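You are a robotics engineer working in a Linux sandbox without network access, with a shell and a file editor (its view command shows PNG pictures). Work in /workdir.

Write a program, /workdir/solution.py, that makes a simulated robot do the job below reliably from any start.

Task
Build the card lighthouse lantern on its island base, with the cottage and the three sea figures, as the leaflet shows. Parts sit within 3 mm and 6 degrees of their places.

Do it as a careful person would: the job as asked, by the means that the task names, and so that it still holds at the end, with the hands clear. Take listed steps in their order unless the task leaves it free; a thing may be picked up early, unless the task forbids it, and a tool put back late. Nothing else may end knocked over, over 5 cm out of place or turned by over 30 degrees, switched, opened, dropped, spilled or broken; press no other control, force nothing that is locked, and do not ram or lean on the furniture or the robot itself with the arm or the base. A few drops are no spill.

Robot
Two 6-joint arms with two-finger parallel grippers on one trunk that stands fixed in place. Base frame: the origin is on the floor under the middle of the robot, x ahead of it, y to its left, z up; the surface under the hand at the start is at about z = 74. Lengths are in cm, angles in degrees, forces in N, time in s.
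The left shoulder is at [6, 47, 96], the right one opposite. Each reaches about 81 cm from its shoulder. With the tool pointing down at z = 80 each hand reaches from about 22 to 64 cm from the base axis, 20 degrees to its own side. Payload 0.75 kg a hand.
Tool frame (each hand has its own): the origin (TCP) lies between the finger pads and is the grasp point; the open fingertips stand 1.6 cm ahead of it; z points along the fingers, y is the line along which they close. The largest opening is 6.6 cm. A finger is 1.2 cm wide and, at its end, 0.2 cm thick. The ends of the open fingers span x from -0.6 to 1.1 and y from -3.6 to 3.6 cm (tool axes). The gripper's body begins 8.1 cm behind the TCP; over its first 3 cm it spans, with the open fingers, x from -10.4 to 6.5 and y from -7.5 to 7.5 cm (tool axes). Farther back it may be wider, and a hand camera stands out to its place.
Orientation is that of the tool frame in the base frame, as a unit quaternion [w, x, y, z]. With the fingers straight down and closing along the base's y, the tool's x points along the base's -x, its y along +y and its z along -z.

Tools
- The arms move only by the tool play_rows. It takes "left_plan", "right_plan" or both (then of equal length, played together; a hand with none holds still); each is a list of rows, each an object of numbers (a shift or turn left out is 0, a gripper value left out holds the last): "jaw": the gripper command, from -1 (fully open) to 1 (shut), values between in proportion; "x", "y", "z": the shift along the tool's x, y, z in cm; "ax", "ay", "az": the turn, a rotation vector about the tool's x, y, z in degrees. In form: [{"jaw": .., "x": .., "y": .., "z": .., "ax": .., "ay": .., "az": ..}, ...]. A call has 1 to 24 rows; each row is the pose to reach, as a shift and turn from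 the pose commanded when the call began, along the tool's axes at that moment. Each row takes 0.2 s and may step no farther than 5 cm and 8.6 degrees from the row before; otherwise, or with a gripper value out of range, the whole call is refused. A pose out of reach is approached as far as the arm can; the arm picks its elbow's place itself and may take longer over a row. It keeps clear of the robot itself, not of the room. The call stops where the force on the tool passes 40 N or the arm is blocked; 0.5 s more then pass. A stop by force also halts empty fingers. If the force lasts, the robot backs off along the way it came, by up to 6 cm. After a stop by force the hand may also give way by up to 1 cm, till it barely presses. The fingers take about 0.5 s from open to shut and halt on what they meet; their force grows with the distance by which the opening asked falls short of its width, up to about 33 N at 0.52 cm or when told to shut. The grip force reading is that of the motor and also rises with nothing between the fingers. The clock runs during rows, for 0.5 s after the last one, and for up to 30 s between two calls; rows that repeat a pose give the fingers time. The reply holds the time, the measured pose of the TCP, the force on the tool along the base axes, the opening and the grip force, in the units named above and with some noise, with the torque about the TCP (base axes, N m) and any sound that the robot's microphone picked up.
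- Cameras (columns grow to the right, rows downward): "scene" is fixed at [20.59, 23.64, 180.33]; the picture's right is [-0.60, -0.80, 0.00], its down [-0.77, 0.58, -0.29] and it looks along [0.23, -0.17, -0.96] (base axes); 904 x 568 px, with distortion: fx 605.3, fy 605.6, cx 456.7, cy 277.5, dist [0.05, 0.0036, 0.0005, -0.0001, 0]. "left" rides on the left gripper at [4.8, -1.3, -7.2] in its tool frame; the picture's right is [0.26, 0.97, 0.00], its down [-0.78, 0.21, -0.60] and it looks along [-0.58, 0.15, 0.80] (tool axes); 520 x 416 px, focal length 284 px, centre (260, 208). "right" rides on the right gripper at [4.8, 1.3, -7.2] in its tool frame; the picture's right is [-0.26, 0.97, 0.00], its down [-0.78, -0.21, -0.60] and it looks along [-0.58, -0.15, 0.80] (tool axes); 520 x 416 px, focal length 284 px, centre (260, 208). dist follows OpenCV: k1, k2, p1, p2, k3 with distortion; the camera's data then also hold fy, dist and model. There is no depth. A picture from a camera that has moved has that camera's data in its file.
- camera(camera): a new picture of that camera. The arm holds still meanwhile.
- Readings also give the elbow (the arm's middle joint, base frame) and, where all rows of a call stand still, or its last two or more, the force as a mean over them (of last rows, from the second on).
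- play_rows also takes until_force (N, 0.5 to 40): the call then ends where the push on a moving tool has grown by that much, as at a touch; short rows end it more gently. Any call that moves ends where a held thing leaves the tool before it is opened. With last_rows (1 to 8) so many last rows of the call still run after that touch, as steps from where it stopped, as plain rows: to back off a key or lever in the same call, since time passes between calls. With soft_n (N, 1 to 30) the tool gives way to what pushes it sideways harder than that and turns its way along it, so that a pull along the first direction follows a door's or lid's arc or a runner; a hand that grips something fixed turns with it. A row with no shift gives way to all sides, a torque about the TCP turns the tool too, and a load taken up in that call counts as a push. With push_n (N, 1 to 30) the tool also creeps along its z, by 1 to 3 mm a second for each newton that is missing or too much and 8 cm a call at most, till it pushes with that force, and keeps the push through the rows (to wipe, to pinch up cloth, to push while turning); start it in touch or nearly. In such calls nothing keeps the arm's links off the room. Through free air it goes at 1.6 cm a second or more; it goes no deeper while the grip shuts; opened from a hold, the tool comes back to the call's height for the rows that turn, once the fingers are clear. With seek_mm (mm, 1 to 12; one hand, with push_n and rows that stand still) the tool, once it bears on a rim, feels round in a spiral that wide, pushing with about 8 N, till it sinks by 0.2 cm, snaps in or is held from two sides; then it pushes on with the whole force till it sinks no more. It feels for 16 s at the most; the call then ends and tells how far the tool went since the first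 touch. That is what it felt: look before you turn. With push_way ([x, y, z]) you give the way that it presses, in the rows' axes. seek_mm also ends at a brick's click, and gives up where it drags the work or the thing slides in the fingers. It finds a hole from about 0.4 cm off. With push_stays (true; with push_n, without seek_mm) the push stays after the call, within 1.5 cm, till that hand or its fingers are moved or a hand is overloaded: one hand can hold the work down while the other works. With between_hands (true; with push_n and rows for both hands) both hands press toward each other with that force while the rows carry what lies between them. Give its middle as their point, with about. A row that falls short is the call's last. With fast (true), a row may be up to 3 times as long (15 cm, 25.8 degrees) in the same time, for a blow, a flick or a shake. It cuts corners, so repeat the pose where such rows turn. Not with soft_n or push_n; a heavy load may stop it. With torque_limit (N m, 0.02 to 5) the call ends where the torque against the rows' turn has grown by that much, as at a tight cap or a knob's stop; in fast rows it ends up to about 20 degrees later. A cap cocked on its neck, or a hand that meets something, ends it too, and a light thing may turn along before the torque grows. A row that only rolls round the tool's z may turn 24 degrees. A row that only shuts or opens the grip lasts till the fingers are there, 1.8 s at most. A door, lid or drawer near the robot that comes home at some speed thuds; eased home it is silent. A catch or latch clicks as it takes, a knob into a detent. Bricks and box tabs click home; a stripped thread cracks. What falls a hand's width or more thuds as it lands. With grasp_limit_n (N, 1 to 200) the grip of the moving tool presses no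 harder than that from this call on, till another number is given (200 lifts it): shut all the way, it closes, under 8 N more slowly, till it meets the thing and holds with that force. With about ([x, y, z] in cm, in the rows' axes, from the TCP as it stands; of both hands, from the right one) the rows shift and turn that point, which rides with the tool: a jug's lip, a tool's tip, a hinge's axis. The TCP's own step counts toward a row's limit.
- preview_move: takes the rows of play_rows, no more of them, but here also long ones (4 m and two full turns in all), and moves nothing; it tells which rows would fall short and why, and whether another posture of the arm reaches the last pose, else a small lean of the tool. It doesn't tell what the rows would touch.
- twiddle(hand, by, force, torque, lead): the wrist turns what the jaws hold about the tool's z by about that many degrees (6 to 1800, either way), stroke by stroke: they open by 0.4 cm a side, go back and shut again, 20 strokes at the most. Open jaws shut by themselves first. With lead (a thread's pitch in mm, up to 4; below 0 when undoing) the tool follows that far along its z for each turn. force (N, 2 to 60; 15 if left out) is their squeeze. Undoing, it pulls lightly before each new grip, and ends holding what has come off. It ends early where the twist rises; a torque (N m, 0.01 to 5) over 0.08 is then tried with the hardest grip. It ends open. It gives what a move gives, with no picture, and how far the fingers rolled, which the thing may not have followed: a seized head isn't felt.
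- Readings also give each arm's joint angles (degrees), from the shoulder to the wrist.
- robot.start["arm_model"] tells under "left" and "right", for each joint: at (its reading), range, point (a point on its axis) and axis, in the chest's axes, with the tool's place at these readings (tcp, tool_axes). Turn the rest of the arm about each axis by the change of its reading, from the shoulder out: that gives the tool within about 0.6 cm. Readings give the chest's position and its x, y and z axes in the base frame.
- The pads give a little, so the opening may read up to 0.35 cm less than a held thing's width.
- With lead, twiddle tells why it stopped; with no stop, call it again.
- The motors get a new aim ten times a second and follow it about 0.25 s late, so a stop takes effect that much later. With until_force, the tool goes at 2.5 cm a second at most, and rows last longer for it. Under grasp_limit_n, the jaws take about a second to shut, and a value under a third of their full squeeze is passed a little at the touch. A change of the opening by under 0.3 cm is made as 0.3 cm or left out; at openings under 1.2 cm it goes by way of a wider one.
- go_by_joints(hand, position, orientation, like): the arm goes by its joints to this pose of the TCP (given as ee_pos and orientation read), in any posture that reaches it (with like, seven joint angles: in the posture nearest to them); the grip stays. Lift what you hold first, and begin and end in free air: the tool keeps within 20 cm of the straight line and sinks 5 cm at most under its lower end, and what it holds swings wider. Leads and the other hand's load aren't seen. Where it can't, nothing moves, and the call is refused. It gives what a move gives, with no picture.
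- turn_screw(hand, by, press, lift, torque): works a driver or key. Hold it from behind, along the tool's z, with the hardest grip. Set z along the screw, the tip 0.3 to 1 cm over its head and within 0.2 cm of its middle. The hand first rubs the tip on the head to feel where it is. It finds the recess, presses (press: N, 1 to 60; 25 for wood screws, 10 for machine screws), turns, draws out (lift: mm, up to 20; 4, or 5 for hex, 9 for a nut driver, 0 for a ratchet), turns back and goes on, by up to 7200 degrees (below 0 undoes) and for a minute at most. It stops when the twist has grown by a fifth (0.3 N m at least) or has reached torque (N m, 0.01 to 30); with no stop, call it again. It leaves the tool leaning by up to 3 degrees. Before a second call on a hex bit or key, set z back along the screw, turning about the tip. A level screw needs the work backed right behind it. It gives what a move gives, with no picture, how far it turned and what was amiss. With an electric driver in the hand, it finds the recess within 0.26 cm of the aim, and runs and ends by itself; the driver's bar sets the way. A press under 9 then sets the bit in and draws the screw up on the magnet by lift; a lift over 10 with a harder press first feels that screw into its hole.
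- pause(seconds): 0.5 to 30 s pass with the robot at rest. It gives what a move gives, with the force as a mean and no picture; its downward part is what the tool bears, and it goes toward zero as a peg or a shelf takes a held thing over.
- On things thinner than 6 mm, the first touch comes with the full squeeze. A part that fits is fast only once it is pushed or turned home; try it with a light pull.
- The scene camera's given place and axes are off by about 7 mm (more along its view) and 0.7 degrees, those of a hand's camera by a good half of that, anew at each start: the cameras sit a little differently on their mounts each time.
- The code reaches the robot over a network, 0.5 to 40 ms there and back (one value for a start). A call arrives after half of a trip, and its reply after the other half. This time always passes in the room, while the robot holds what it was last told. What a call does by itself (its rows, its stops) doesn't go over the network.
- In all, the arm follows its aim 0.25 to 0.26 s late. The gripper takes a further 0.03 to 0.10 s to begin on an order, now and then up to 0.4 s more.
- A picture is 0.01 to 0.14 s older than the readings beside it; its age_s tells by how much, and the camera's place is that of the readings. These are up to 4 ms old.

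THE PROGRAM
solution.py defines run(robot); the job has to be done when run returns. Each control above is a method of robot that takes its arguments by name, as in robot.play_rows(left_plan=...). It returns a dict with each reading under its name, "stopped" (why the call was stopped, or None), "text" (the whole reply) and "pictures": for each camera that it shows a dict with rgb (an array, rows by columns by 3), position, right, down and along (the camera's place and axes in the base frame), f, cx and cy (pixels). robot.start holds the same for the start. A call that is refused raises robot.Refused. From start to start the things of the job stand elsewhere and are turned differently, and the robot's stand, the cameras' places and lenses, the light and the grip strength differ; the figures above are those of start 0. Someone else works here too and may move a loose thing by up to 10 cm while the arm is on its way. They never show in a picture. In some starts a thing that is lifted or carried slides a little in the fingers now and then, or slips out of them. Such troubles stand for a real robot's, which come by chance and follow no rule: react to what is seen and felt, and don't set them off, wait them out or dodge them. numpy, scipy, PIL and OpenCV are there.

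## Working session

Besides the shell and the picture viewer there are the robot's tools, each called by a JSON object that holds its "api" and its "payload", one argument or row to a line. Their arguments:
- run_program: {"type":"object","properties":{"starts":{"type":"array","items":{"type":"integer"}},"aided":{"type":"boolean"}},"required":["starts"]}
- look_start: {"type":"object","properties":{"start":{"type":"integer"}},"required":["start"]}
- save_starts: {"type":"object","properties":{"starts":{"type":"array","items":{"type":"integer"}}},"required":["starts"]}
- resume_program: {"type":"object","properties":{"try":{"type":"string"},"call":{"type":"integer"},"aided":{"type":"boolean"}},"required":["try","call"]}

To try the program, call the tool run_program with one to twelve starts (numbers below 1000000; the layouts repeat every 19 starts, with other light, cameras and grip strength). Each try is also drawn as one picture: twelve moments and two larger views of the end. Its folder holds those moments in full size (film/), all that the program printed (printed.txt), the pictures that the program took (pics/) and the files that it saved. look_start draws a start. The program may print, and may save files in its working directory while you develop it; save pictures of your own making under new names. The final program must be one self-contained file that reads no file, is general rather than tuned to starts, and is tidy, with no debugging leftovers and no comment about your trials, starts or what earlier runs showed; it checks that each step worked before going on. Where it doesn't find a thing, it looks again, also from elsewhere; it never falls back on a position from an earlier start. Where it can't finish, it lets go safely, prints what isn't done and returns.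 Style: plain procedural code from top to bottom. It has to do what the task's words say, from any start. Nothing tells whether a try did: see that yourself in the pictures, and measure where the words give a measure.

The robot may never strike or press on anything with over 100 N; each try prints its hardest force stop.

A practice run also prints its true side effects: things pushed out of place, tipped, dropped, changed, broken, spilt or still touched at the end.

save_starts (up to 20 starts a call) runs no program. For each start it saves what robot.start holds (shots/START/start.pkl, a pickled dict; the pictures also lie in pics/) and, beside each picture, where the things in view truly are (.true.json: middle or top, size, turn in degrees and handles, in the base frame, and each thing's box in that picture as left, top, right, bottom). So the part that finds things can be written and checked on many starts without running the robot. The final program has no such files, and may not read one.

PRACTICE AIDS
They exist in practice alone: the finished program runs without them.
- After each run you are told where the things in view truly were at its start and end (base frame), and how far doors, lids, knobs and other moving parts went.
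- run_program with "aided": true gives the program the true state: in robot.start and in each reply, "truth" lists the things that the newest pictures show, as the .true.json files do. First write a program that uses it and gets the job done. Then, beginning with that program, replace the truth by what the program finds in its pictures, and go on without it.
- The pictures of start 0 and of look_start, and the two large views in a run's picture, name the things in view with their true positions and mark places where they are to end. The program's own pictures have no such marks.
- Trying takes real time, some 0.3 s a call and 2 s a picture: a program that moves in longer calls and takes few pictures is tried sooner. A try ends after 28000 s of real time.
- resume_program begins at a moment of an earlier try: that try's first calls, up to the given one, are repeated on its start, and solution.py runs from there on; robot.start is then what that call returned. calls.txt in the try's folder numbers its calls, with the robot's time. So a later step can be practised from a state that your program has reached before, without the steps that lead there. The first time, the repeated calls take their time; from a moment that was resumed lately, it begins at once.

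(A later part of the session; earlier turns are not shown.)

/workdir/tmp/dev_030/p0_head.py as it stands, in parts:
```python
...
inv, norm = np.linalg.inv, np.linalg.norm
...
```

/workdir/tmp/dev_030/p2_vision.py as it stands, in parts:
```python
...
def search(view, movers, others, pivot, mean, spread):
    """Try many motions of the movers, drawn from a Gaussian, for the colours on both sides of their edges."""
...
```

```bash
cd /workdir; for f in $(grep -l "TROUBLE.*held thing left" runs/0[12]*/log.txt runs/03*/log.txt); do python - "$f" <<'E'
import sys,re
L=open(sys.argv[1]).read().split('\n')
for i,l in enumerate(L):
    if 'TROUBLE' in l and 'held thing left' in l:
        back=[x for x in L[:i] if re.search(r' (PLAN|gripped|watch|seen|lining|dipped|lowered|in) ',x) and 'TEXT' not in x and 'stopped' not in x]
        plan=[x for x in back if ' PLAN ' in x][-1].split()[2:4]
        nxt=[x.split(' ',1)[1].strip()[:70] for x in L[i+1:] if re.search(r' (FORGET|PLAN|TROUBLE) ',x)][:3]
        print(sys.argv[1][5:-8],plan,'|',back[-1].split(' ',1)[1].strip()[:40],'|',nxt)
E
done
```

```text
032_start161 ['roof', '0.40'] | gripped roof 1.56 | ['PLAN roof 0.46 right 30.00 True [55.59 -6.13 80.12]', 'PLAN drum1 0.27 left 30.00 True [55.22 5.28 76.47]', 'PLAN drum2 0.26 left 30.00 True [55.18 5.31 79.08]']
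032_start168 ['glazing', '0.41'] | seen glazing [0.26 -0.20 -1.03] [-3.66 - | ['PLAN glazing 0.42 left 40.00 True [54.70 3.67 90.39]', 'FORGET glazing [54.84 3.79 95.61] ([54.9, 4.2, 92.5], -34.0, 0)', 'TROUBLE things by the glazing are not where they were']
```

```bash
cd /workdir; grep -h TROUBLE runs/0[12]*/log.txt runs/03*/log.txt | sed 's/^[^ ]* //' | cut -c1-90 | sed 's/row [0-9]*/row N/' | sort | uniq -c | sort -rn | head -50; ls runs | wc -l; grep -l "left the tool" runs/*/calls.txt runs/*/printed.txt 2>/dev/null | head
```

```text
     16 TROUBLE the wall cannot be reached
      9 TROUBLE the whale cannot be reached
      9 TROUBLE the wall has turned in the hand
      9 TROUBLE drum2 things by the drum2 are not where they were
      8 TROUBLE the glazing cannot be reached
      8 TROUBLE the drum2 is not found
      7 TROUBLE the light cannot be reached
      6 TROUBLE the roof is not found
      6 TROUBLE the drum3 is not where it was put
      5 TROUBLE roof it found no way there; nothing moved
      5 TROUBLE drum1 the drum1 cannot be reached
      4 TROUBLE glazing the glazing is not seen in the hand
      4 TROUBLE glazing the glazing does not go in
      3 TROUBLE whale the whale does not go in
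      3 TROUBLE whale it found no way there; nothing moved
      3 TROUBLE things by the roof are not where they were
      3 TROUBLE things by the light are not where they were
      3 TROUBLE things by the glazing are not where they were
      3 TROUBLE things by the drum1 are not where they were
      3 TROUBLE the wall is not where it was put
      3 TROUBLE the roof is not where it was put
      3 TROUBLE gable b the gable does not go in
      2 TROUBLE things by the drum4 are not where they were
      2 TROUBLE things by the drum2 are not where they were
      2 TROUBLE the left hand was stopped: stopped (left hand): the force on the tool passed its l
      2 TROUBLE the glazing is not found
      2 TROUBLE the drum1 has turned in the hand
      2 TROUBLE seahorse the seahorse does not go in
      2 TROUBLE roof the roof is not found
      2 TROUBLE roof the roof cannot be reached
      2 TROUBLE gable a things by the gable are not where they were
      2 TROUBLE gable a the gable does not go in
      1 TROUBLE whale things by the whale are not where they were
      1 TROUBLE things by the drum3 are not where they were
      1 TROUBLE the roof is not seen in the hand
      1 TROUBLE the roof does not go in
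      1 TROUBLE the right hand was stopped: stopped in row N (right hand): the held thing left the
      1 TROUBLE the left hand was stopped: stopped (left hand): the held thing left the tool; the 
      1 TROUBLE the glazing is not where it was put
      1 TROUBLE seahorse things by the seahorse are not where they were
      1 TROUBLE roof the roof is not seen in the hand
      1 TROUBLE drum5 the drum5 is not where it was
      1 TROUBLE drum4 the drum4 is not where it was
      1 TROUBLE drum3 things by the drum3 are not where they were
      1 TROUBLE drum2 the hand did not reach the drum2
      1 TROUBLE drum2 the drum2 is not where it was
      1 TROUBLE drum1 things by the drum1 are not where they were
98
runs/032_start161/printed.txt
runs/032_start168/printed.txt
```

```bash
cd /workdir; cat dev/p3_arm.py; cat dev/p5_plan.py
```

```text
# ---------------------------------------------------------------- the arms

LINKS = ((0, 0, 0), (0, 0, 0), (5.95, 0, 30), (0, 0, 30), (0, 0, 0), (0, 0, 0))
AXES = (Z, Y, Y, Z, Y, Z)
WRIST = 19.98
LOWEST = np.array([-120, -60, 27, -150, 9, -170])
HIGHEST = np.array([120, 69.5, 165, 150, 122, 170])
SAG = np.array([0, -1.6, -.45, 0, -.12, 0])
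FRICTION = np.array([.17, 1.22, .36, .12, .23, .12])
NIMBLE = [0, 1, 4]
LEAST = np.array([.35, .6, .7, .7, .7, .7])
WIDEST = 6.6

hands, things, world = {}, {}, {}


def give_up(reason):
    raise RuntimeError(reason)


def other(hand):
    return hands['left' if hand['side'] == 'right' else 'right']


def chain(hand, q):
    """The tool's pose at these joint angles, and how it moves with each of them."""
    T, joints = pose(hand['shoulder']), []
    for link, axis, turn in zip(LINKS, AXES, q):
        T = T @ pose(link, turn * axis)
        joints.append((T[:3, :3] @ axis, T[:3, 3]))
    T = T @ pose(WRIST * Z)
    axes, points = np.array(joints).swapaxes(0, 1)
    return T, np.c_[np.radians(np.cross(axes, T[:3, 3] - points)), axes].T


def posture(hand, T):
    """The joint angles, elbow up, for a pose of the tool."""
    wrist = T[:3, 3] - WRIST * T[:3, 2] - hand['shoulder']
    span, upper, fore = norm(wrist), norm(LINKS[2]), norm(LINKS[3])
    first, second = (np.degrees(np.arccos(min(1, (a * a + span * span - b * b) / (2 * a * span))))
                     for a, b in ((upper, fore), (fore, upper)))
    slope = heading((wrist[2], norm(wrist[:2])))
    lift = slope - first - heading(LINKS[2][::-2])
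    R = (pose(turn=heading(wrist) * Z) @ pose(turn=(slope + second) * Y))[:3, :3].T @ T[:3, :3]
    return np.array([heading(wrist), lift, slope + second - lift, heading(R[:, 2]),
                     heading((R[2, 2], norm(R[:2, 2]))), heading((-R[2, 0], R[2, 1]))])


def strain(q):
    """How awkward a posture is; infinite where it can't be taken."""
    room = np.minimum(q - LOWEST, HIGHEST - q)
    if room.min() < 0:
        return np.inf
    nearness = np.maximum(1 - room / [30, 13, 40, 60, 28, 25], 0)
    return (nearness ** 2 + 3 * nearness ** 8).sum() + (q[3] / 150) ** 2


def misreading(hand, q):
    """How the tool's true pose departs from its reading with each of the arm's unknown errors."""
    T, J = chain(hand, q)
    return np.c_[J, np.r_[T[:3, :3], np.zeros((3, 3))], np.eye(6, 3), np.eye(6)]


def true_tool(hand, q):
    return nudged(chain(hand, q)[0], misreading(hand, q) @ hand['error'])


def posture_for(hand, T):
    """The joint readings at which the tool truly has this pose."""
    q = posture(hand, T)
    for _ in range(2):
        q = posture(hand, nudged(T, -misreading(hand, q) @ hand['error']))
    return q


def strain_at(hand, T):
    """The strain with the tool at this pose, allowing for those errors of the arm that stay the same."""
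    offsets, on_tool, at_base = np.split(hand['error'][:12], [6, 9])
    return strain(posture(hand, pose(-at_base) @ T @ pose(-on_tool)) - offsets)


def refresh():
    """Bring the tools, and what they hold, in line with the readings and the errors known so far."""
    for hand in hands.values():
        hand['tool'] = true_tool(hand, hand['q'])
        if hand['load']:
            things[hand['load']]['pose'] = hand['tool'] @ hand['grip']


def take_readings(reply):
    """The joint angles as read, improved by the finer reading of the tool's pose."""
    for side, hand in hands.items():
        q = np.delete(reply[side + '_joint angles'], 2) * hand['signs']
        w, *vector = reply[side + '_orientation']
        T = pose(reply[side + '_ee_pos'], np.degrees(Rotation.from_quat([*vector, w]).as_rotvec()))
        reached, J = chain(hand, q)
        q += J.T @ np.linalg.solve(J @ J.T + spread_of(.25, 1.6), gap(T, reached))
        hand.update(q=q, opening=reply[side + '_opening'])
    refresh()


def record(hand, command, reply):
    """Note where a move has left the arm. After a stop its commanded pose is no longer known."""
    take_readings(reply)
    hand['command'] = None if reply['stopped'] else command
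    if reply['stopped']:
        note('STOPPED', hand['side'], reply['text'])  #DBG
        give_up(f"the {hand['side']} hand was stopped: {reply['stopped']}")


def glide(hand, command):
    """One even move of all joints, which also makes the commanded pose known."""
    command = np.minimum(command, HIGHEST)
    T = chain(hand, command)[0]
    record(hand, command, world['robot'].go_by_joints(
        hand=hand['side'], position=T[:3, 3].tolist(), like=np.insert(command * hand['signs'], 2, 0).tolist(),
        orientation=np.roll(Rotation.from_matrix(T[:3, :3]).as_quat(), 1).tolist()))


def play(hand, commands, **options):
    """Send joint commands as rows, which count from the pose last commanded."""
    for first in range(0, len(commands), 24):
        batch, origin = commands[first:first + 24], inv(chain(hand, hand['command'])[0])
        steps = [origin @ chain(hand, command)[0] for command in batch]
        rows = [dict(zip(('x', 'y', 'z', 'ax', 'ay', 'az', 'jaw'), map(float, (*T[:3, 3], *turn_of(T), hand['jaw']))))
                for T in steps]
        record(hand, batch[-1], world['robot'].play_rows(**{hand['side'] + '_plan': rows}, **options))


def between(hand, start, end, shift, turn):
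    """Postures on the way from one to another, at most so far apart."""
    J = [chain(hand, start + (end - start) * share)[1] @ (end - start) for share in (0, .5, 1)]
    count = int(max(max(norm(j[:3]) / shift, norm(j[3:]) / turn) for j in J)) + 1
    return list(np.linspace(start, end, count + 1)[1:])


def drive(hand, path, pace=3.5):
    """Go through postures. Each joint's command leads it by the friction that it has to overcome."""
    commands, before, way = [hand['command']], hand['q'], np.zeros(6)
    for q in path:
        for point in between(hand, before, q, pace, 2.2 * pace):
            way = np.where(abs(q - before) > .15, np.sign(q - before), way)
            commands += between(hand, commands[-1], point + hand['sag'] + way * FRICTION, 4.5, 7.9)
        before = q
    play(hand, commands[1:])


def astray(hand, T, focus):
    """The way, along its own axes, that a frame on the tool has yet to go until the tool is at pose T."""
    return (inv(hand['tool'] @ focus) @ T @ focus)[:3, 3]


def come_in(hand, T, way=Z, length=1.5):
    """Back off with all joints, come to a pose in one move and settle: that repeats closely in spite of friction."""
    goal, near, back = (posture_for(hand, pose(distance * way) @ T) for distance in (0, 1.5, length))
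    side = np.sign(near - goal + .3 * LEAST)
    back = goal + side * np.maximum(side * (back - goal), LEAST)
    glide(hand, back + hand['sag'] + np.sign(back - hand['q']) * FRICTION)
    glide(hand, goal + hand['sag'] - side * FRICTION)
    take_readings(world['robot'].pause(seconds=1.5))
    return goal - hand['q']


def steer(hand, T, focus, tolerance, way=Z):
    """Come in to a pose, adding a share of each miss to the commands, until a frame on the tool is within tolerance."""
    for gain in (.8, .6, .5, .4, .4, .4):
        hand['sag'] = np.clip(hand['sag'] + gain * come_in(hand, T, way), SAG - 2, SAG + 2)
        note('   steer', astray(hand, T, focus), hand['sag'] - SAG)  #DBG
        if norm(astray(hand, T, focus) / tolerance) < 1:
            break


def creep(hand, shift, point):
    """Shift a point on the tool along a straight line. Joints with little way to go would stick: others stand in."""
    start = hand['q']
    shares = np.linspace(0, 1, int(norm(shift) / .45) + 2)
    path = np.array([posture_for(hand, pose(share * shift) @ hand['tool']) for share in shares]) - start
    idle = abs(path[-1]) < np.minimum(LEAST, .5 * abs(path[-1, 1:3]).max())
    idle[[0, 4]] = False
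    J = np.diag([1, 1, 1, .05, .05, .05]) @ about(hand['tool'][:3, 3], point) @ chain(hand, start)[1]
    path[:, ~idle] += path[:, idle] @ (np.linalg.pinv(J[:, ~idle]) @ J[:, idle]).T
    path[:, idle] = 0
    commands = start + path + hand['sag'] + np.clip(path[-1] / .06, -1, 1) * FRICTION
    play(hand, between(hand, hand['command'], commands[0], 3, 6) + list(commands[1:]))


def leverage(hand, point):
    """How a point on the tool moves with each degree of each joint."""
    return (about(hand['tool'][:3, 3], point) @ chain(hand, hand['q'])[1])[:3]


def slant(hand, point):
    """The way that a point on the tool goes while the shoulder alone raises it by 1 cm."""
    return leverage(hand, point)[:, 1] / leverage(hand, point)[2, 1]


def nimble_step(hand, q, shift, point):
    """The turns of waist, shoulder and wrist that shift a point on the tool. The elbow would jump, so it stays."""
    T, motions = chain(hand, q)
    J, step = (about(T[:3, 3], point) @ motions)[:3, NIMBLE], np.zeros(6)
    step[NIMBLE] = np.linalg.solve(J.T @ J + .002 * np.eye(3), J.T @ shift)
    return step * (abs(step) > (.02, .02, 0, 0, .1, 0))


def ease(hand, shift, point):
    """Shift a point on the tool a little, while friction holds the joints that have no part in it."""
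    step, sag = nimble_step(hand, hand['q'], shift, point), np.r_[SAG[0], hand['sag'][1], SAG[2:]]
    before = hand['q']  #DBG
    glide(hand, hand['q'] + sag + step + np.sign(step) * FRICTION)
    note('    ease', step, hand['q'] - before - step)  #DBG


def set_jaws(hand, opening, force=200):
    hand['jaw'] = float(np.clip(1 - 2 * opening / WIDEST, -1, 1))
    play(hand, [hand['command']] * (7 if opening == 0 else 3), grasp_limit_n=force)


# ---------------------------------------------------------------- planning

def hull(points, margin):
    """A convex piece as the planes of its faces, moved out by a margin, and points along its edges."""
    shell = ConvexHull(points)
    ends = np.array(points)[shell.simplices]
    rims = np.linspace(ends, np.roll(ends, 1, 1), 4, endpoint=False).reshape(-1, 3)
    return np.unique(shell.equations.round(4), axis=0) - [0, 0, 0, margin], np.unique(rims.round(3), axis=0), margin


def box_corners(x0, x1, y0, y1, z0, z1):
    return [(x, y, z) for x in (x0, x1) for y in (y0, y1) for z in (z0, z1)]


PALM_PIECES = [hull(box_corners(*box), .5) for box in PALM]
FINGER_PIECES = [(sign, hull(np.unique(SHAPES[part + side]['tris'].reshape(-1, 3), axis=0), margin))
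                 for part, margin in (('finger_', .05), ('knuckle_', .3)) for side, sign in (('a', 1), ('b', -1))]
SPARSE = {kind: shape['points'][np.unique(np.round(shape['points'] / .35), axis=0, return_index=True)[1]]
          for kind, shape in SHAPES.items()}
BULK = {kind: hull(SPARSE[kind][::3] if kind in ROUND else SPARSE[kind], 0) for kind in ROUND + CARDS + ('roof',)}


def pieces_of(opening, load=None):
    """The gripper, and a load as (kind, grip), as convex pieces in the tool's frame."""
    placed = [(pose(), piece) for piece in PALM_PIECES]
    placed += [(pose(sign * opening / 2 * Y), piece) for sign, piece in FINGER_PIECES]
    if load:
        placed.append((load[1], BULK[load[0]]))
    planes = [piece[0] @ inv(T) for T, piece in placed]
    return dict(planes=np.vstack(planes).astype(np.float32), starts=np.cumsum([0] + [len(p) for p in planes[:-1]]),
                points=np.vstack([apply(T, piece[1]) for T, piece in placed]),
                margins=np.concatenate([np.full(len(piece[1]), piece[2]) for _, piece in placed]))


def pieces_now(hand):
    return pieces_of(hand['opening'], hand['load'] and (kind_of(hand['load']), hand['grip']))


def clutter(poses):
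    """Points on things at these poses and on the card holders."""
    points = [apply(T, SPARSE[kind_of(name)]) for name, T in poses.items() if name != 'island']
    points += [apply(T, SPARSE[kind]) for kind, T, _ in holders()]
    return np.vstack([np.zeros((0, 3))] + points)


def standing(*left_out):
    held = [hand['load'] for hand in hands.values()]
    return {name: thing['pose'] for name, thing in things.items() if name not in left_out and name not in held}


def arm_points(hand, q, pieces):
    """Points on a gripper, its load and the forearm."""
    T = true_tool(hand, q)
    elbow = apply(pose(hand['shoulder'], q[0] * Z) @ pose(turn=q[1] * Y), LINKS[2])
    forearm = np.linspace(elbow, T[:3, 3] - WRIST * T[:3, 2], 12)[:, None] + 3.5 * np.r_[np.eye(3), -np.eye(3)]
    return np.vstack([apply(T, pieces['points']), forearm.reshape(-1, 3)])


def clearance(T, pieces, points, grounded=True):
    """The free distance round the gripper at this pose, up to 3 cm."""
    own = apply(T, pieces['points'])
    room = min(3, (own[:, 2] - ground(own) - pieces['margins']).min()) if grounded else 3
    near = points[((points > own.min(0) - 3) & (points < own.max(0) + 3)).all(1)]
    if room > 0 and len(near):
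        outside = (pieces['planes'] @ inv(T)).astype(np.float32) @ np.c_[near, np.ones(len(near))].T.astype(np.float32)
        room = min(room, np.maximum.reduceat(outside, pieces['starts']).min())
    return room


def leaning(azimuth, lean):
    """The tool pointing down and leaning towards an azimuth, with its camera behind."""
    return pose(turn=azimuth * Z) @ pose(turn=(180 - lean) * Y)


def raised(T, height):
    return pose(height * Z) @ T


def detours(start, goal):
    """Ways between two postures: straight, over and round what lies between, and then by chance."""
    up, back = np.array([0, -1, .25, 0, .75, 0]), np.array([0, -1, 1.2, 0, -.2, 0])
    yield [goal]
    for rise, retreat in ((4, 0), (0, 8), (9, 0), (6, 10), (16, 0), (0, 22), (14, 14), (25, 10)):
        yield [q + rise * up + retreat * back for q in (start, goal)] + [goal]
    rng = np.random.default_rng(0)
    for _ in range(80):
        yield [q + rng.uniform(0, 20) * up + rng.uniform(0, 25) * back + rng.normal(0, 6, 6)
               for q in (start, goal)] + [goal]


def route(hand, goal):
    """Postures that lead to the goal clear of all things, of the other hand and of the bench, or None."""
    start, pieces, far = hand['q'], pieces_now(hand), other(hand)
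    points, partner = clutter(standing()), arm_points(far, far['q'], pieces_now(far))

    def room(T):
        height = apply(T, pieces['points'])[:, 2].min() - MAT
        return np.array([clearance(T, pieces, points), clearance(T, pieces, partner, False) - .5, height - 4])

    def free(q, margin):
        T = true_tool(hand, q)
        near_ends = [np.minimum(spare, margin) - .25 + margin / 9 * norm(T[:3, 3] - end[:3, 3]) for end, spare in ends]
        return (room(T) >= np.minimum(np.minimum(*near_ends), margin)).all()

    if min(clearance(raised(true_tool(hand, goal), -depth), pieces, partner, False) for depth in (0, 5)) < 2:
        return None
    ends = [(T, room(T)) for T in (true_tool(hand, start), true_tool(hand, goal))]
    for margin in (2.3, 1.3):
        for path in detours(start, goal):
            path = [np.clip(q, LOWEST, HIGHEST) for q in path[:-1]] + [goal]
            if all(free(q, margin) for a, b in zip([start] + path, path) for q in between(hand, a, b, 1.5, 5)):
                return path
    return None


def travel(hand, goal):
    """Move a hand through free air, if need be after the other one has made way."""
    for _ in range(2):
        path = route(hand, goal)
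        note('travel', hand['side'], goal, path and len(path))  #DBG
        if path:
            return drive(hand, path)
        drive(other(hand), route(other(hand), other(hand)['rest']) or [])
    give_up(f"the {hand['side']} hand finds no free way")


def widen(hand):
    """Open an empty hand fully, out of its camera's way, where there is room for that."""
    if hand['jaw'] > -1 and clearance(hand['tool'], pieces_of(WIDEST), clutter(standing())) > .5:
        set_jaws(hand, WIDEST)


def park(hand):
    if norm(hand['q'] - hand['rest']) > 8:
        travel(hand, hand['rest'])


def vantages(hand, target, distances, leans, avoid=np.zeros((0, 3))):
    """Free poses from which the hand's camera has the target between its fingers, with their costs."""
    pieces, points = pieces_of(WIDEST), clutter(standing())
    ray = hand['mount'][:3, :3] @ unit(np.array([0, -.12, 1]))
    options = []
    for azimuth in range(-120, 121, 15):
        for lean in leans:
            for rank, distance in enumerate(distances):
                T = leaning(azimuth, lean)
                T[:3, 3] = target - apply(T, hand['mount'][:3, 3] + distance * ray)
                cost = strain(posture(hand, T)) + .3 * rank
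                if cost < 2.5 and clearance(T, pieces, points) > 1.5 and clearance(T, pieces, avoid, False) > 2.5:
                    options.append((cost, T))
    return sorted(options, key=lambda option: option[0])


def inspect(hand, target, distance, lean, nth, thorough):
    """Search a place on the bench with a hand's camera, if the hand can get a view of it."""
    options = vantages(hand, np.array(target), (distance, distance + 5), (lean, lean + 15))
    if options:
        travel(hand, posture_for(hand, options[min(nth, len(options) - 1)][1]))
        widen(hand)
        view = look(hand)
        review(view)
        if thorough:
            discover(view, tumbled=True)


def survey():
    """Look where parts were last, then over the whole bench from ever new places, until all are found."""
    rounds = [(32, 5, 0, ((52, 8), (36, 12), (38, 36), (62, 34))),
              (24, 0, 0, ((52, 18), (34, 6), (34, 28), (46, 42), (62, 6), (66, 28))),
              (26, 20, 3, ((48, 10), (32, 18), (40, 44), (62, 16), (64, 42)))]
    while world['leads']:
        lead = world['leads'].pop()
        for distance, lean, nth in ((30, 5, 0), (26, 15, 4)):
            if missing():
                inspect(hands['left' if lead[1] > -3 else 'right'], lead, distance, lean, nth, nth > 0)
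    for number, (distance, lean, nth, spots) in enumerate(rounds):
        for hand in hands.values():
            for x, y in spots:
                if missing():
                    park(other(hand))
                    inspect(hand, (x, y * np.sign(hand['shoulder'][1]), MAT), distance, lean, nth, number > 0)
    world['leads'].clear()
```

```bash
cd /workdir; cat > tmp/slides.py <<'E'
import sys,re,glob
import numpy as np
for f in sorted(glob.glob('runs/02[89]*/log.txt')+glob.glob('runs/03*/log.txt')):
    held=None; out=[]; n=0
    for l in open(f):
        m=re.search(r' gripped (\w+( [ab])?) ',l)
        if m: held=m[1]; n+=1; continue
        if held and re.search(r'^\S+\s+(in |TROUBLE)',l): 
            if 'held thing' in l or 'not seen in' in l: out.append(held+':LOST')
            held=None
        if held:
            m=re.search(r'sight \w+ '+held+r' ([\d.]+) (\d+) \[(.*?)\]',l)
            if m and float(m[1])>.5:
                s=np.array(m[3].split(),float)
                rot=np.linalg.norm(s[3:5]) if held[:4] in('drum','gall','ligh','glaz','dome') else np.linalg.norm(s[3:])
                if abs(s[2])>.3 or rot>5: out.append('%s %.2f/%.0f'%(held,s[2],rot))
    print(f[5:-8],n,out)
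E
python tmp/slides.py | cut -c1-200
```

```text
028_start26 17 ['gable a -0.39/1', 'roof 0.43/2']
028_start27 18 ['gable a -0.09/8', 'roof 0.50/2']
028_start33 17 ['roof 0.34/1']
028_start34 17 ['roof 0.54/1']
028_start35 17 []
028_start36 17 ['gable a -0.31/1', 'light 0.23/19']
028_start38 18 []
028_start39 17 []
028_start42 14 []
028_start43 17 ['drum3 -0.05/9']
029_start40 17 ['gable b -0.34/0']
029_start41 17 ['drum5 -0.53/0']
029_start44 17 ['glazing 0.18/6']
029_start47 18 ['roof 0.34/1', 'drum1 -0.36/1']
029_start48 17 ['roof 0.35/2']
029_start49 17 []
029_start50 17 []
029_start52 17 ['gable b -0.32/0', 'roof -0.76/2']
029_start56 17 ['light 0.04/10']
029_start61 17 ['light 0.35/1']
030_start57 3 ['wall a 0.31/1']
030_start58 17 ['light -0.01/10']
030_start62 12 ['roof 0.38/1']
030_start64 17 ['roof 0.42/1', 'glazing 0.41/2']
030_start65 3 []
030_start69 18 ['roof -0.51/1', 'drum1 -0.02/5']
030_start70 18 []
030_start72 17 ['roof 0.39/1']
030_start73 17 ['drum1 -0.34/1']
030_start75 17 []
031_start114 7 []
031_start122 7 []
031_start133 7 []
031_start141 7 []
031_start57 7 ['roof 0.39/2']
031_start65 7 ['wall b 0.71/1']
032_start152 3 ['gable a 0.04/5', 'gable a -0.50/3']
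032_start155 17 ['drum5 -0.32/1']
032_start160 18 ['light 0.32/2']
032_start161 19 ['roof:LOST', 'glazing 0.23/6']
032_start162 17 ['drum4 -0.37/1']
032_start164 17 []
032_start165 18 []
032_start168 13 ['glazing -0.50/3', 'glazing:LOST']
032_start171 17 ['roof 0.35/1', 'drum5 -0.52/1']
032_start179 18 ['gable a -0.32/1', 'wall a -0.33/2', 'drum5 -0.35/1']
```

```bash
cd /workdir; awk '/PLAN roof/{f=1} f' runs/032_start161/log.txt | grep -v -E "travel|steer|ease|identify|sight (left|right) island|^(left|right|chest)" | head -40 | cut -c1-170; cat dev/p1b_dims.py
```

```text
247|418|844 PLAN roof 0.40 right 30.00 True [55.59 -6.13 80.12]
251|427|850 PIC 67 right [1.19 1.18 1.20]
251|427|850   sight right roof 0.67 78 [-0.06 -0.02 0.10 0.34 0.70 -0.11] sd [0.03 0.04 0.05 0.35 0.33 0.31]
251|427|850   sight right roof 0.66 79 [-0.02 -0.00 0.07 0.20 0.38 -0.05] sd [0.02 0.02 0.04 0.29 0.28 0.25]
251|427|850   sight right drum4 1.00 66 [0.03 -0.03 -0.10 0.06 -0.19 0.07] sd [0.03 0.03 0.06 0.35 0.45 1.76]
251|427|850   sight right drum5 0.98 126 [0.02 -0.03 -0.04 0.62 -0.19 -0.04] sd [0.02 0.02 0.04 0.39 0.33 1.76]
255|431|854 PIC 68 right [1.11 1.11 1.13]
255|431|854   sight right roof 0.66 91 [-0.01 -0.02 0.09 -0.27 0.62 -0.09] sd [0.02 0.03 0.04 0.26 0.26 0.22]
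255|431|854   sight right roof 0.67 92 [-0.01 -0.01 0.06 -0.14 0.38 -0.06] sd [0.01 0.01 0.03 0.21 0.21 0.19]
255|431|854   sight right drum5 0.99 78 [0.02 -0.04 -0.06 0.20 -0.23 -0.11] sd [0.02 0.02 0.03 0.34 0.30 1.63]
256|432|855    descent [0.09 -0.05 -0.07]
257|433|855    descent [0.04 0.06 -0.00]
258|434|855    descent [0.03 0.13 0.14]
259|434|856    descent [0.06 0.13 0.05]
260|435|856    descent [0.07 0.11 0.01]
260|435|856   grasp miss [0.07 0.11 0.01 -0.26 0.63 -0.88] ([33.6, -9.1, 77.4], 43.0, 0)
261|441|865   gripped roof 1.56
262|444|869 TEXT ['stopped in row 9 (right hand): the held thing left the tool; the commanded pose is now the measured one']
262|444|869 STOPPED right t: 443.9
stopped in row 9 (right hand): the held thing left the tool; the commanded pose is now the measured one
262|444|869 TROUBLE the right hand was stopped: stopped in row 9 (right hand): the held thing left the tool; the commanded pose is now the measured one
267|450|873 PIC 69 right [1.11 1.10 1.11]
268|450|875 PIC 70 left [1.12 1.14 1.21]
268|450|876   sight right roof 0.59 67 [-0.01 -0.27 -3.71 1.10 -1.64 0.56] sd [0.62 0.62 0.52 8.28 8.26 8.15]
268|450|877   sight right roof 0.71 79 [-0.08 -0.17 -3.83 1.77 -1.35 1.16] sd [0.74 0.74 0.60 10.23 10.21 10.12]
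268|450|877   wider roof [False, None] [True, None]
268|450|877 PLAN roof 0.46 right 30.00 True [55.59 -6.13 80.12]
272|459|883 PIC 71 right [1.20 1.18 1.21]
272|459|884   sight right roof 0.68 83 [0.00 0.01 -0.07 -0.68 -0.07 -0.24] sd [0.04 0.05 0.11 0.54 0.57 0.53]
272|459|884   sight right roof 0.65 81 [-0.00 0.00 -0.01 -0.23 0.09 -0.09] sd [0.02 0.02 0.07 0.37 0.39 0.36]
272|459|884   sight right drum5 0.99 101 [-0.03 -0.01 -0.02 0.31 0.15 0.59] sd [0.03 0.03 0.05 0.35 0.33 1.55]
272|459|884   sight right whale 0.97 187 [-0.03 0.01 -0.03 -0.04 0.17 0.03] sd [0.03 0.02 0.05 0.28 0.27 0.24]
272|459|884   sight right boat 0.93 151 [-0.04 0.03 -0.01 -0.05 0.33 -0.29] sd [0.03 0.03 0.04 0.30 0.36 0.43]
276|463|888 PIC 72 right [1.07 1.05 1.08]
276|463|888   sight right roof 0.70 89 [0.01 -0.03 -0.03 -0.18 0.17 0.04] sd [0.03 0.03 0.06 0.33 0.33 0.30]
276|463|888   sight right roof 0.65 85 [-0.00 0.01 0.03 -0.01 0.36 -0.14] sd [0.01 0.02 0.05 0.26 0.26 0.25]
276|463|888   sight right drum5 0.97 35 [-0.01 -0.02 -0.04 -0.04 0.07 -0.03] sd [0.02 0.02 0.05 0.33 0.28 1.43]
276|463|888   sight right boat 0.94 126 [-0.03 0.02 -0.03 0.11 0.11 -0.16] sd [0.02 0.02 0.04 0.30 0.27 0.33]
277|464|889    descent [0.10 0.08 -0.03]
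278|465|890    descent [0.03 -0.04 0.06]
# Heights over the floor, and the robot's own beam.
TABLE, MAT = 74., 74.9
BEAM = dict(front=18.8, top=84.2)

# The island with its holding corners, mat and leaflet, from the middle of its underside; x is away from the figures.
DECK = 1.56
ISLAND = (6.65, 12.05)
CORNER = dict(inner=.03, outer=.73, length=2.2, height=.73)
MAT_EDGES = (-20.47, 11.4, -32.92, 32.93)
LEAFLET = dict(x=13.6, dx=12.4, y0=-21.3, y1=21.3, z0=-.8, z1=26.5)
SPIGOT = (2.2, 6.22)
GABLE_SLOTS = ((2.38, -2.44), (2.38, -7.96))
FIGURE_SLOTS = dict(whale=(-4.615, 7.615), seahorse=(-4.615, 0.), boat=(-4.615, -7.615))
COAST = [(6.65, 10.12), (5.75, 10.77), (4.56, 10.84), (4.11, 11.24), (3.36, 11.58), (2.63, 11.63), (1.88, 11.36),
         (1.1, 10.8), (.2, 10.78), (-.46, 10.5), (-1.04, 9.82), (-1.42, 9.01), (-1.75, 7.35), (-1.81, 5.93),
         (-2.16, 4.77), (-2.45, 2.66), (-2.46, 1.22), (-2.17, -1.62), (-2.29, -4.87), (-2.16, -6.38), (-1.93, -7.37),
         (-1.52, -8.33), (-.79, -9.31), (0, -10.69), (.48, -11.18), (1.08, -11.49), (1.89, -11.45), (2.92, -10.83),
         (3.41, -11.15), (3.89, -11.43), (4.7, -11.48), (5.31, -11.22), (6.07, -10.26), (6.65, -9.)]

# The tower: the drums' radii and common measures, then sections as (radius, height).
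DRUMS = (3., 2.8, 2.6, 2.4, 2.2)
DRUM = dict(height=2.6, spigot=.6, taper=.184, shoulder=.415, rim=.36)
GALLERY_DECK, GLAZING_TOP, DOME_PLUG = .92, 3.95, .55
GALLERY = [(0, .65), (1.65, .65), (1.65, 0), (2.05, 0), (2.83, .73), (2.83, GALLERY_DECK), (1.665, GALLERY_DECK),
           (1.665, 1.37), (1.52, 1.51), (1.275, 1.51), (1.275, GALLERY_DECK), (0, GALLERY_DECK)]
LIGHT = [(0, 0), (1.09, 0), (1.2, .11), (1.2, 1.95), (0, 1.95)]
FLAME = [(.25, 1.955), (.39, 2.26), (.25, 2.82), (0, 3.1)]
DOME = [(0, 0), (1.51, 0), (1.64, .13), (1.64, DOME_PLUG), (2.3, DOME_PLUG), (2.3, 1.38), (.31, 2.85), (.47, 3.41),
        (.32, 3.77), (0, 3.77)]

# The cottage and the figures: outlines as (across, up), of gable and wall one half only.
ROOF = dict(half=3.26, rise=2.55, eave=(3.35, .13), ridge=2.82, length=4.14, chimney=.705, top=4.98)
GABLE = [(1.22, 0), (1.3, .1), (1.3, 1), (2.79, 1), (2.79, 5), (2.2, 5.46), (2.14, 5.35), (2.14, 2.97), (1.86, 2.97),
         (1.85, 5.4), (1.55, 5.96), (0, 7.17)]
WALL = [(2.52, 0), (2.62, .4), (2.62, 2), (2.89, 2), (2.89, .4), (3., 0), (3.61, 0), (3.61, 4)]
TAB = [(-1.6, 1), (-1.3, 1), (-1.3, .1), (-1.22, 0), (1.22, 0), (1.3, .1), (1.3, 1), (1.6, 1)]
WHALE = [(3.02, 4.22), (-1.97, 4.6), (-2.61, 2.78), (-2.52, 2.07)]
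SEAHORSE = [(1.34, 4.17), (.86, 5.85), (.36, 6.3), (-.4, 6.34), (-1.59, 5.26)]
BOAT = [(2.58, 2.57), (.35, 6.24), (.1, 6.34), (-.75, 6.07), (-2.28, 2.48)]
WHALE_PRINT = [(-2.5, 2.7), (-2.3, 2.1), (-1.7, 1.65), (-.7, 1.45), (.9, 1.57), (1.85, 2.05), (2.25, 2.8), (2.18, 3.4),
               (2.8, 4.1), (2.05, 3.88), (1.4, 4.12), (1.98, 3.4), (1.65, 2.8), (.95, 2.62), (.3, 2.9), (-.5, 3.55),
               (-1.3, 3.76), (-2.1, 3.45)]
SEAHORSE_PRINT = [(.5, 2.), (.65, 3.4), (.5, 4.4), (.85, 5.2), (.45, 6.05), (-.35, 6.15), (-1.35, 5.25), (-1.3, 5.05),
                  (-.4, 5.4), (.05, 5.2), (-.55, 4.4), (-.68, 3.8), (-.4, 3.1), (.15, 2.4)]
BOAT_PRINT = [(-2.15, 2.43), (-1.62, 1.55), (1.62, 1.55), (2.38, 2.43), (.18, 2.43), (.18, 6.1), (.02, 6.1),
              (.02, 2.43)]

# The gripper in the tool's frame: a finger's sections at tip and root, its knuckle, and boxes round the body.
FINGER = [(-.122, .848, .012, .2, 1.54), (-2.102, 1.956, .551, 2.636, -4.)]
KNUCKLE = dict(x=2.55, z=-5.82, radius=.8, y0=.585, y1=2.8)
PALM = [(-2.2, 2.2, -7.6, 7.6, -10., -7.3), (-3.4, 3.4, -7.6, 7.6, -10.6, -9.6), (-10.4, -3., -2.3, 2.3, -13.8, -8.6),
        (2., 6.5, -2.5, 2.5, -9.4, -7.), (-3.6, 3., -3., 3., -23., -10.)]


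def slot_faces(T):
    """A slot with its bevelled mouth. The face painted 'hole' cuts it out of the deck."""
    loops = [level(oblong(-width, width, -length, length), z) for width, length, z in (
        (.225, 1.44, DECK + .009), (.225, 1.44, DECK - .05), (.125, 1.34, DECK - .15), (.125, 1.34, .1))]
    faces = flat(loops[0], 'hole') + flat(loops[3], 'slot')
    for k, paint in enumerate(('slot', 'tan', 'slot')):
        faces += band(loops[k], loops[k + 1], paint)
    return moved(faces, T)


def spigot_profile(radius, z):
    top = z + DRUM['spigot']
    return [(radius, z, 'tan'), (radius, top - .14, 'tan'), (radius - .15, top, 'tan'), (0, top, 'tan')]


def island_faces():
    (a, b), coast = ISLAND, np.array(COAST)
    beach = coast + .13 * unit(np.roll(coast, -1, 0) - np.roll(coast, 1, 0))[:, ::-1] * [-1, 1]
    beach[[0, -1], 0] = a
    faces = block(-a, a, -b, b, 0, DECK, 'side', 'sea')
    faces += flat(level(coast, DECK + .003), 'foam') + flat(level(beach, DECK + .006), 'sand')
    faces += moved(lathe(spigot_profile(DRUMS[0] - .4, DECK)), pose((*SPIGOT, 0)))
    for spot in GABLE_SLOTS:
        faces += slot_faces(pose((*spot, 0), 90 * Z))
    for spot in FIGURE_SLOTS.values():
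        faces += slot_faces(pose((*spot, 0)))
    inner, outer, length, height = CORNER.values()
    angled = ((inner, inner), (-length, inner), (-length, outer), (outer, outer), (outer, -length), (inner, -length))
    for sx in (-1, 1):
        for sy in (-1, 1):
            corner = [(sx * (a + u), sy * (b + v)) for u, v in angled]
            faces += band(level(corner, 0), level(corner, height), 'wood') + flat(level(corner, height), 'wood')
    return faces


def drum_faces(radius, paint):
    inner, top, height = radius - DRUM['rim'], radius - DRUM['taper'], DRUM['height']
    spigot = top - DRUM['shoulder']
    return lathe([(0, 2.2, ''), (inner - .15, 2.2, 'lining'), (inner, 0, 'lining'), (radius, 0, 'lining'),
                  (top, height, paint), (spigot, height, paint)] + spigot_profile(spigot, height)[1:])


def painted(profile, paint):
    return lathe([(r, z, paint) for r, z in profile])


def hoop(r0, r1, z0, z1, paint):
    return painted(oblong(r0, r1, z0, z1) + [(r0, z0)], paint)


def roof_faces():
    c, ridge, (eave_x, eave_z) = ROOF['chimney'], ROOF['ridge'], ROOF['eave']
    section = mirrored([(ROOF['half'], 0), (eave_x, eave_z), (0, ridge)]) + [(0, ROOF['rise'])]
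    ends = [[(u, y, v) for u, v in section] for y in (-ROOF['length'], ROOF['length'])]
    foot = [(x, y, ridge + .005 - abs(x) * (ridge - eave_z) / eave_x)
            for x, y in ((-c, -c), (0, -c), (c, -c), (c, c), (0, c), (-c, c))]
    head = [(x, y, ROOF['top']) for x, y, _ in foot]
    return prism(*ends, 'navy') + band(foot, head, 'red') + flat(head, 'red')


def window(u, v):
    panes = [(u + a, v + b) for a in (-.245, .245) for b in (-.255, .255)]
    return [(oblong(u - .54, u + .54, v - .56, v + .56), 'frame')] + [
        (oblong(a - .21, a + .21, b - .22, b + .22), 'pane') for a, b in panes]


def finger_faces(side):
    tip, root = [level(oblong(x0, x1, side * y0, side * y1), z) for x0, x1, y0, y1, z in FINGER]
    return flat(tip, 'finger') + band(tip, root, 'finger')


def knuckle_faces(side):
    x, z, radius, y0, y1 = KNUCKLE.values()
    bow = [(x + radius * np.cos(a), z + radius * np.sin(a)) for a in np.radians(np.arange(-90, 91, 30))]
    section = [(-2.12, -4.), (-3.1, -7.3), (1.7, -7.3)] + bow + [(1.9, -4.)]
    return prism(*[[(u, side * y, v) for u, v in section] for y in (y0, y1)], 'finger')


def leaflet_faces():
    x, dx, y0, y1, z0, z1 = LEAFLET.values()
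    return flat([(x, y0, z0), (x, y1, z0), (x + dx, y1, z1), (x + dx, y0, z1)], 'paper')


SHAPES = dict(
    table=mesh(flat(level(oblong(24, 110, -70, 90), TABLE), 'table'), 2.),
    mat=mesh(block(*MAT_EDGES, TABLE - MAT, 0, 'wood', 'mat'), .4),
    leaflet=mesh(leaflet_faces(), .4),
    island=mesh(island_faces()),
    **{f'drum{k + 1}': mesh(drum_faces(radius, ('red', 'white')[k % 2])) for k, radius in enumerate(DRUMS)},
    gallery=mesh(painted(GALLERY, 'navy') + hoop(2.586, 2.84, 1.8, 1.97, 'white')),
    light=mesh(painted(LIGHT, 'yellow') + painted(FLAME, 'orange')),
    glazing=mesh(hoop(1.69, 1.995, 0, .74, 'navy') + hoop(1.69, 1.995, 3.2, GLAZING_TOP, 'navy')),
    dome=mesh(painted(DOME, 'red')),
    roof=mesh(roof_faces()),
    gable=mesh(card(mirrored(GABLE), 'gable', 'gable', window(0, 3.96))),
    wall=mesh(card(mirrored(WALL), 'wall', 'wall',
                   window(-1.65, 2.11) + window(1.65, 2.11) + [(oblong(-.61, .61, .01, 2.65), 'brick')])),
    whale=mesh(card(TAB + WHALE, 'pale', 'lining', [(WHALE_PRINT, 'whale')])),
    seahorse=mesh(card(TAB + SEAHORSE, 'ochre', 'lining', [(SEAHORSE_PRINT, 'amber')])),
    boat=mesh(card(TAB + BOAT, 'sail', 'lining', [(BOAT_PRINT, 'brick')])),
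    holder=mesh(block(-.857, .857, -1.9, 1.9, 0, .9, 'wood')),
    long_holder=mesh(block(-.857, .857, -4.2, 4.2, 0, .9, 'wood')),
    palm=mesh([face for box in PALM for face in block(*box, 'finger')]),
    finger_a=mesh(finger_faces(1)),
    finger_b=mesh(finger_faces(-1)),
    knuckle_a=mesh(knuckle_faces(1)),
    knuckle_b=mesh(knuckle_faces(-1)))
```

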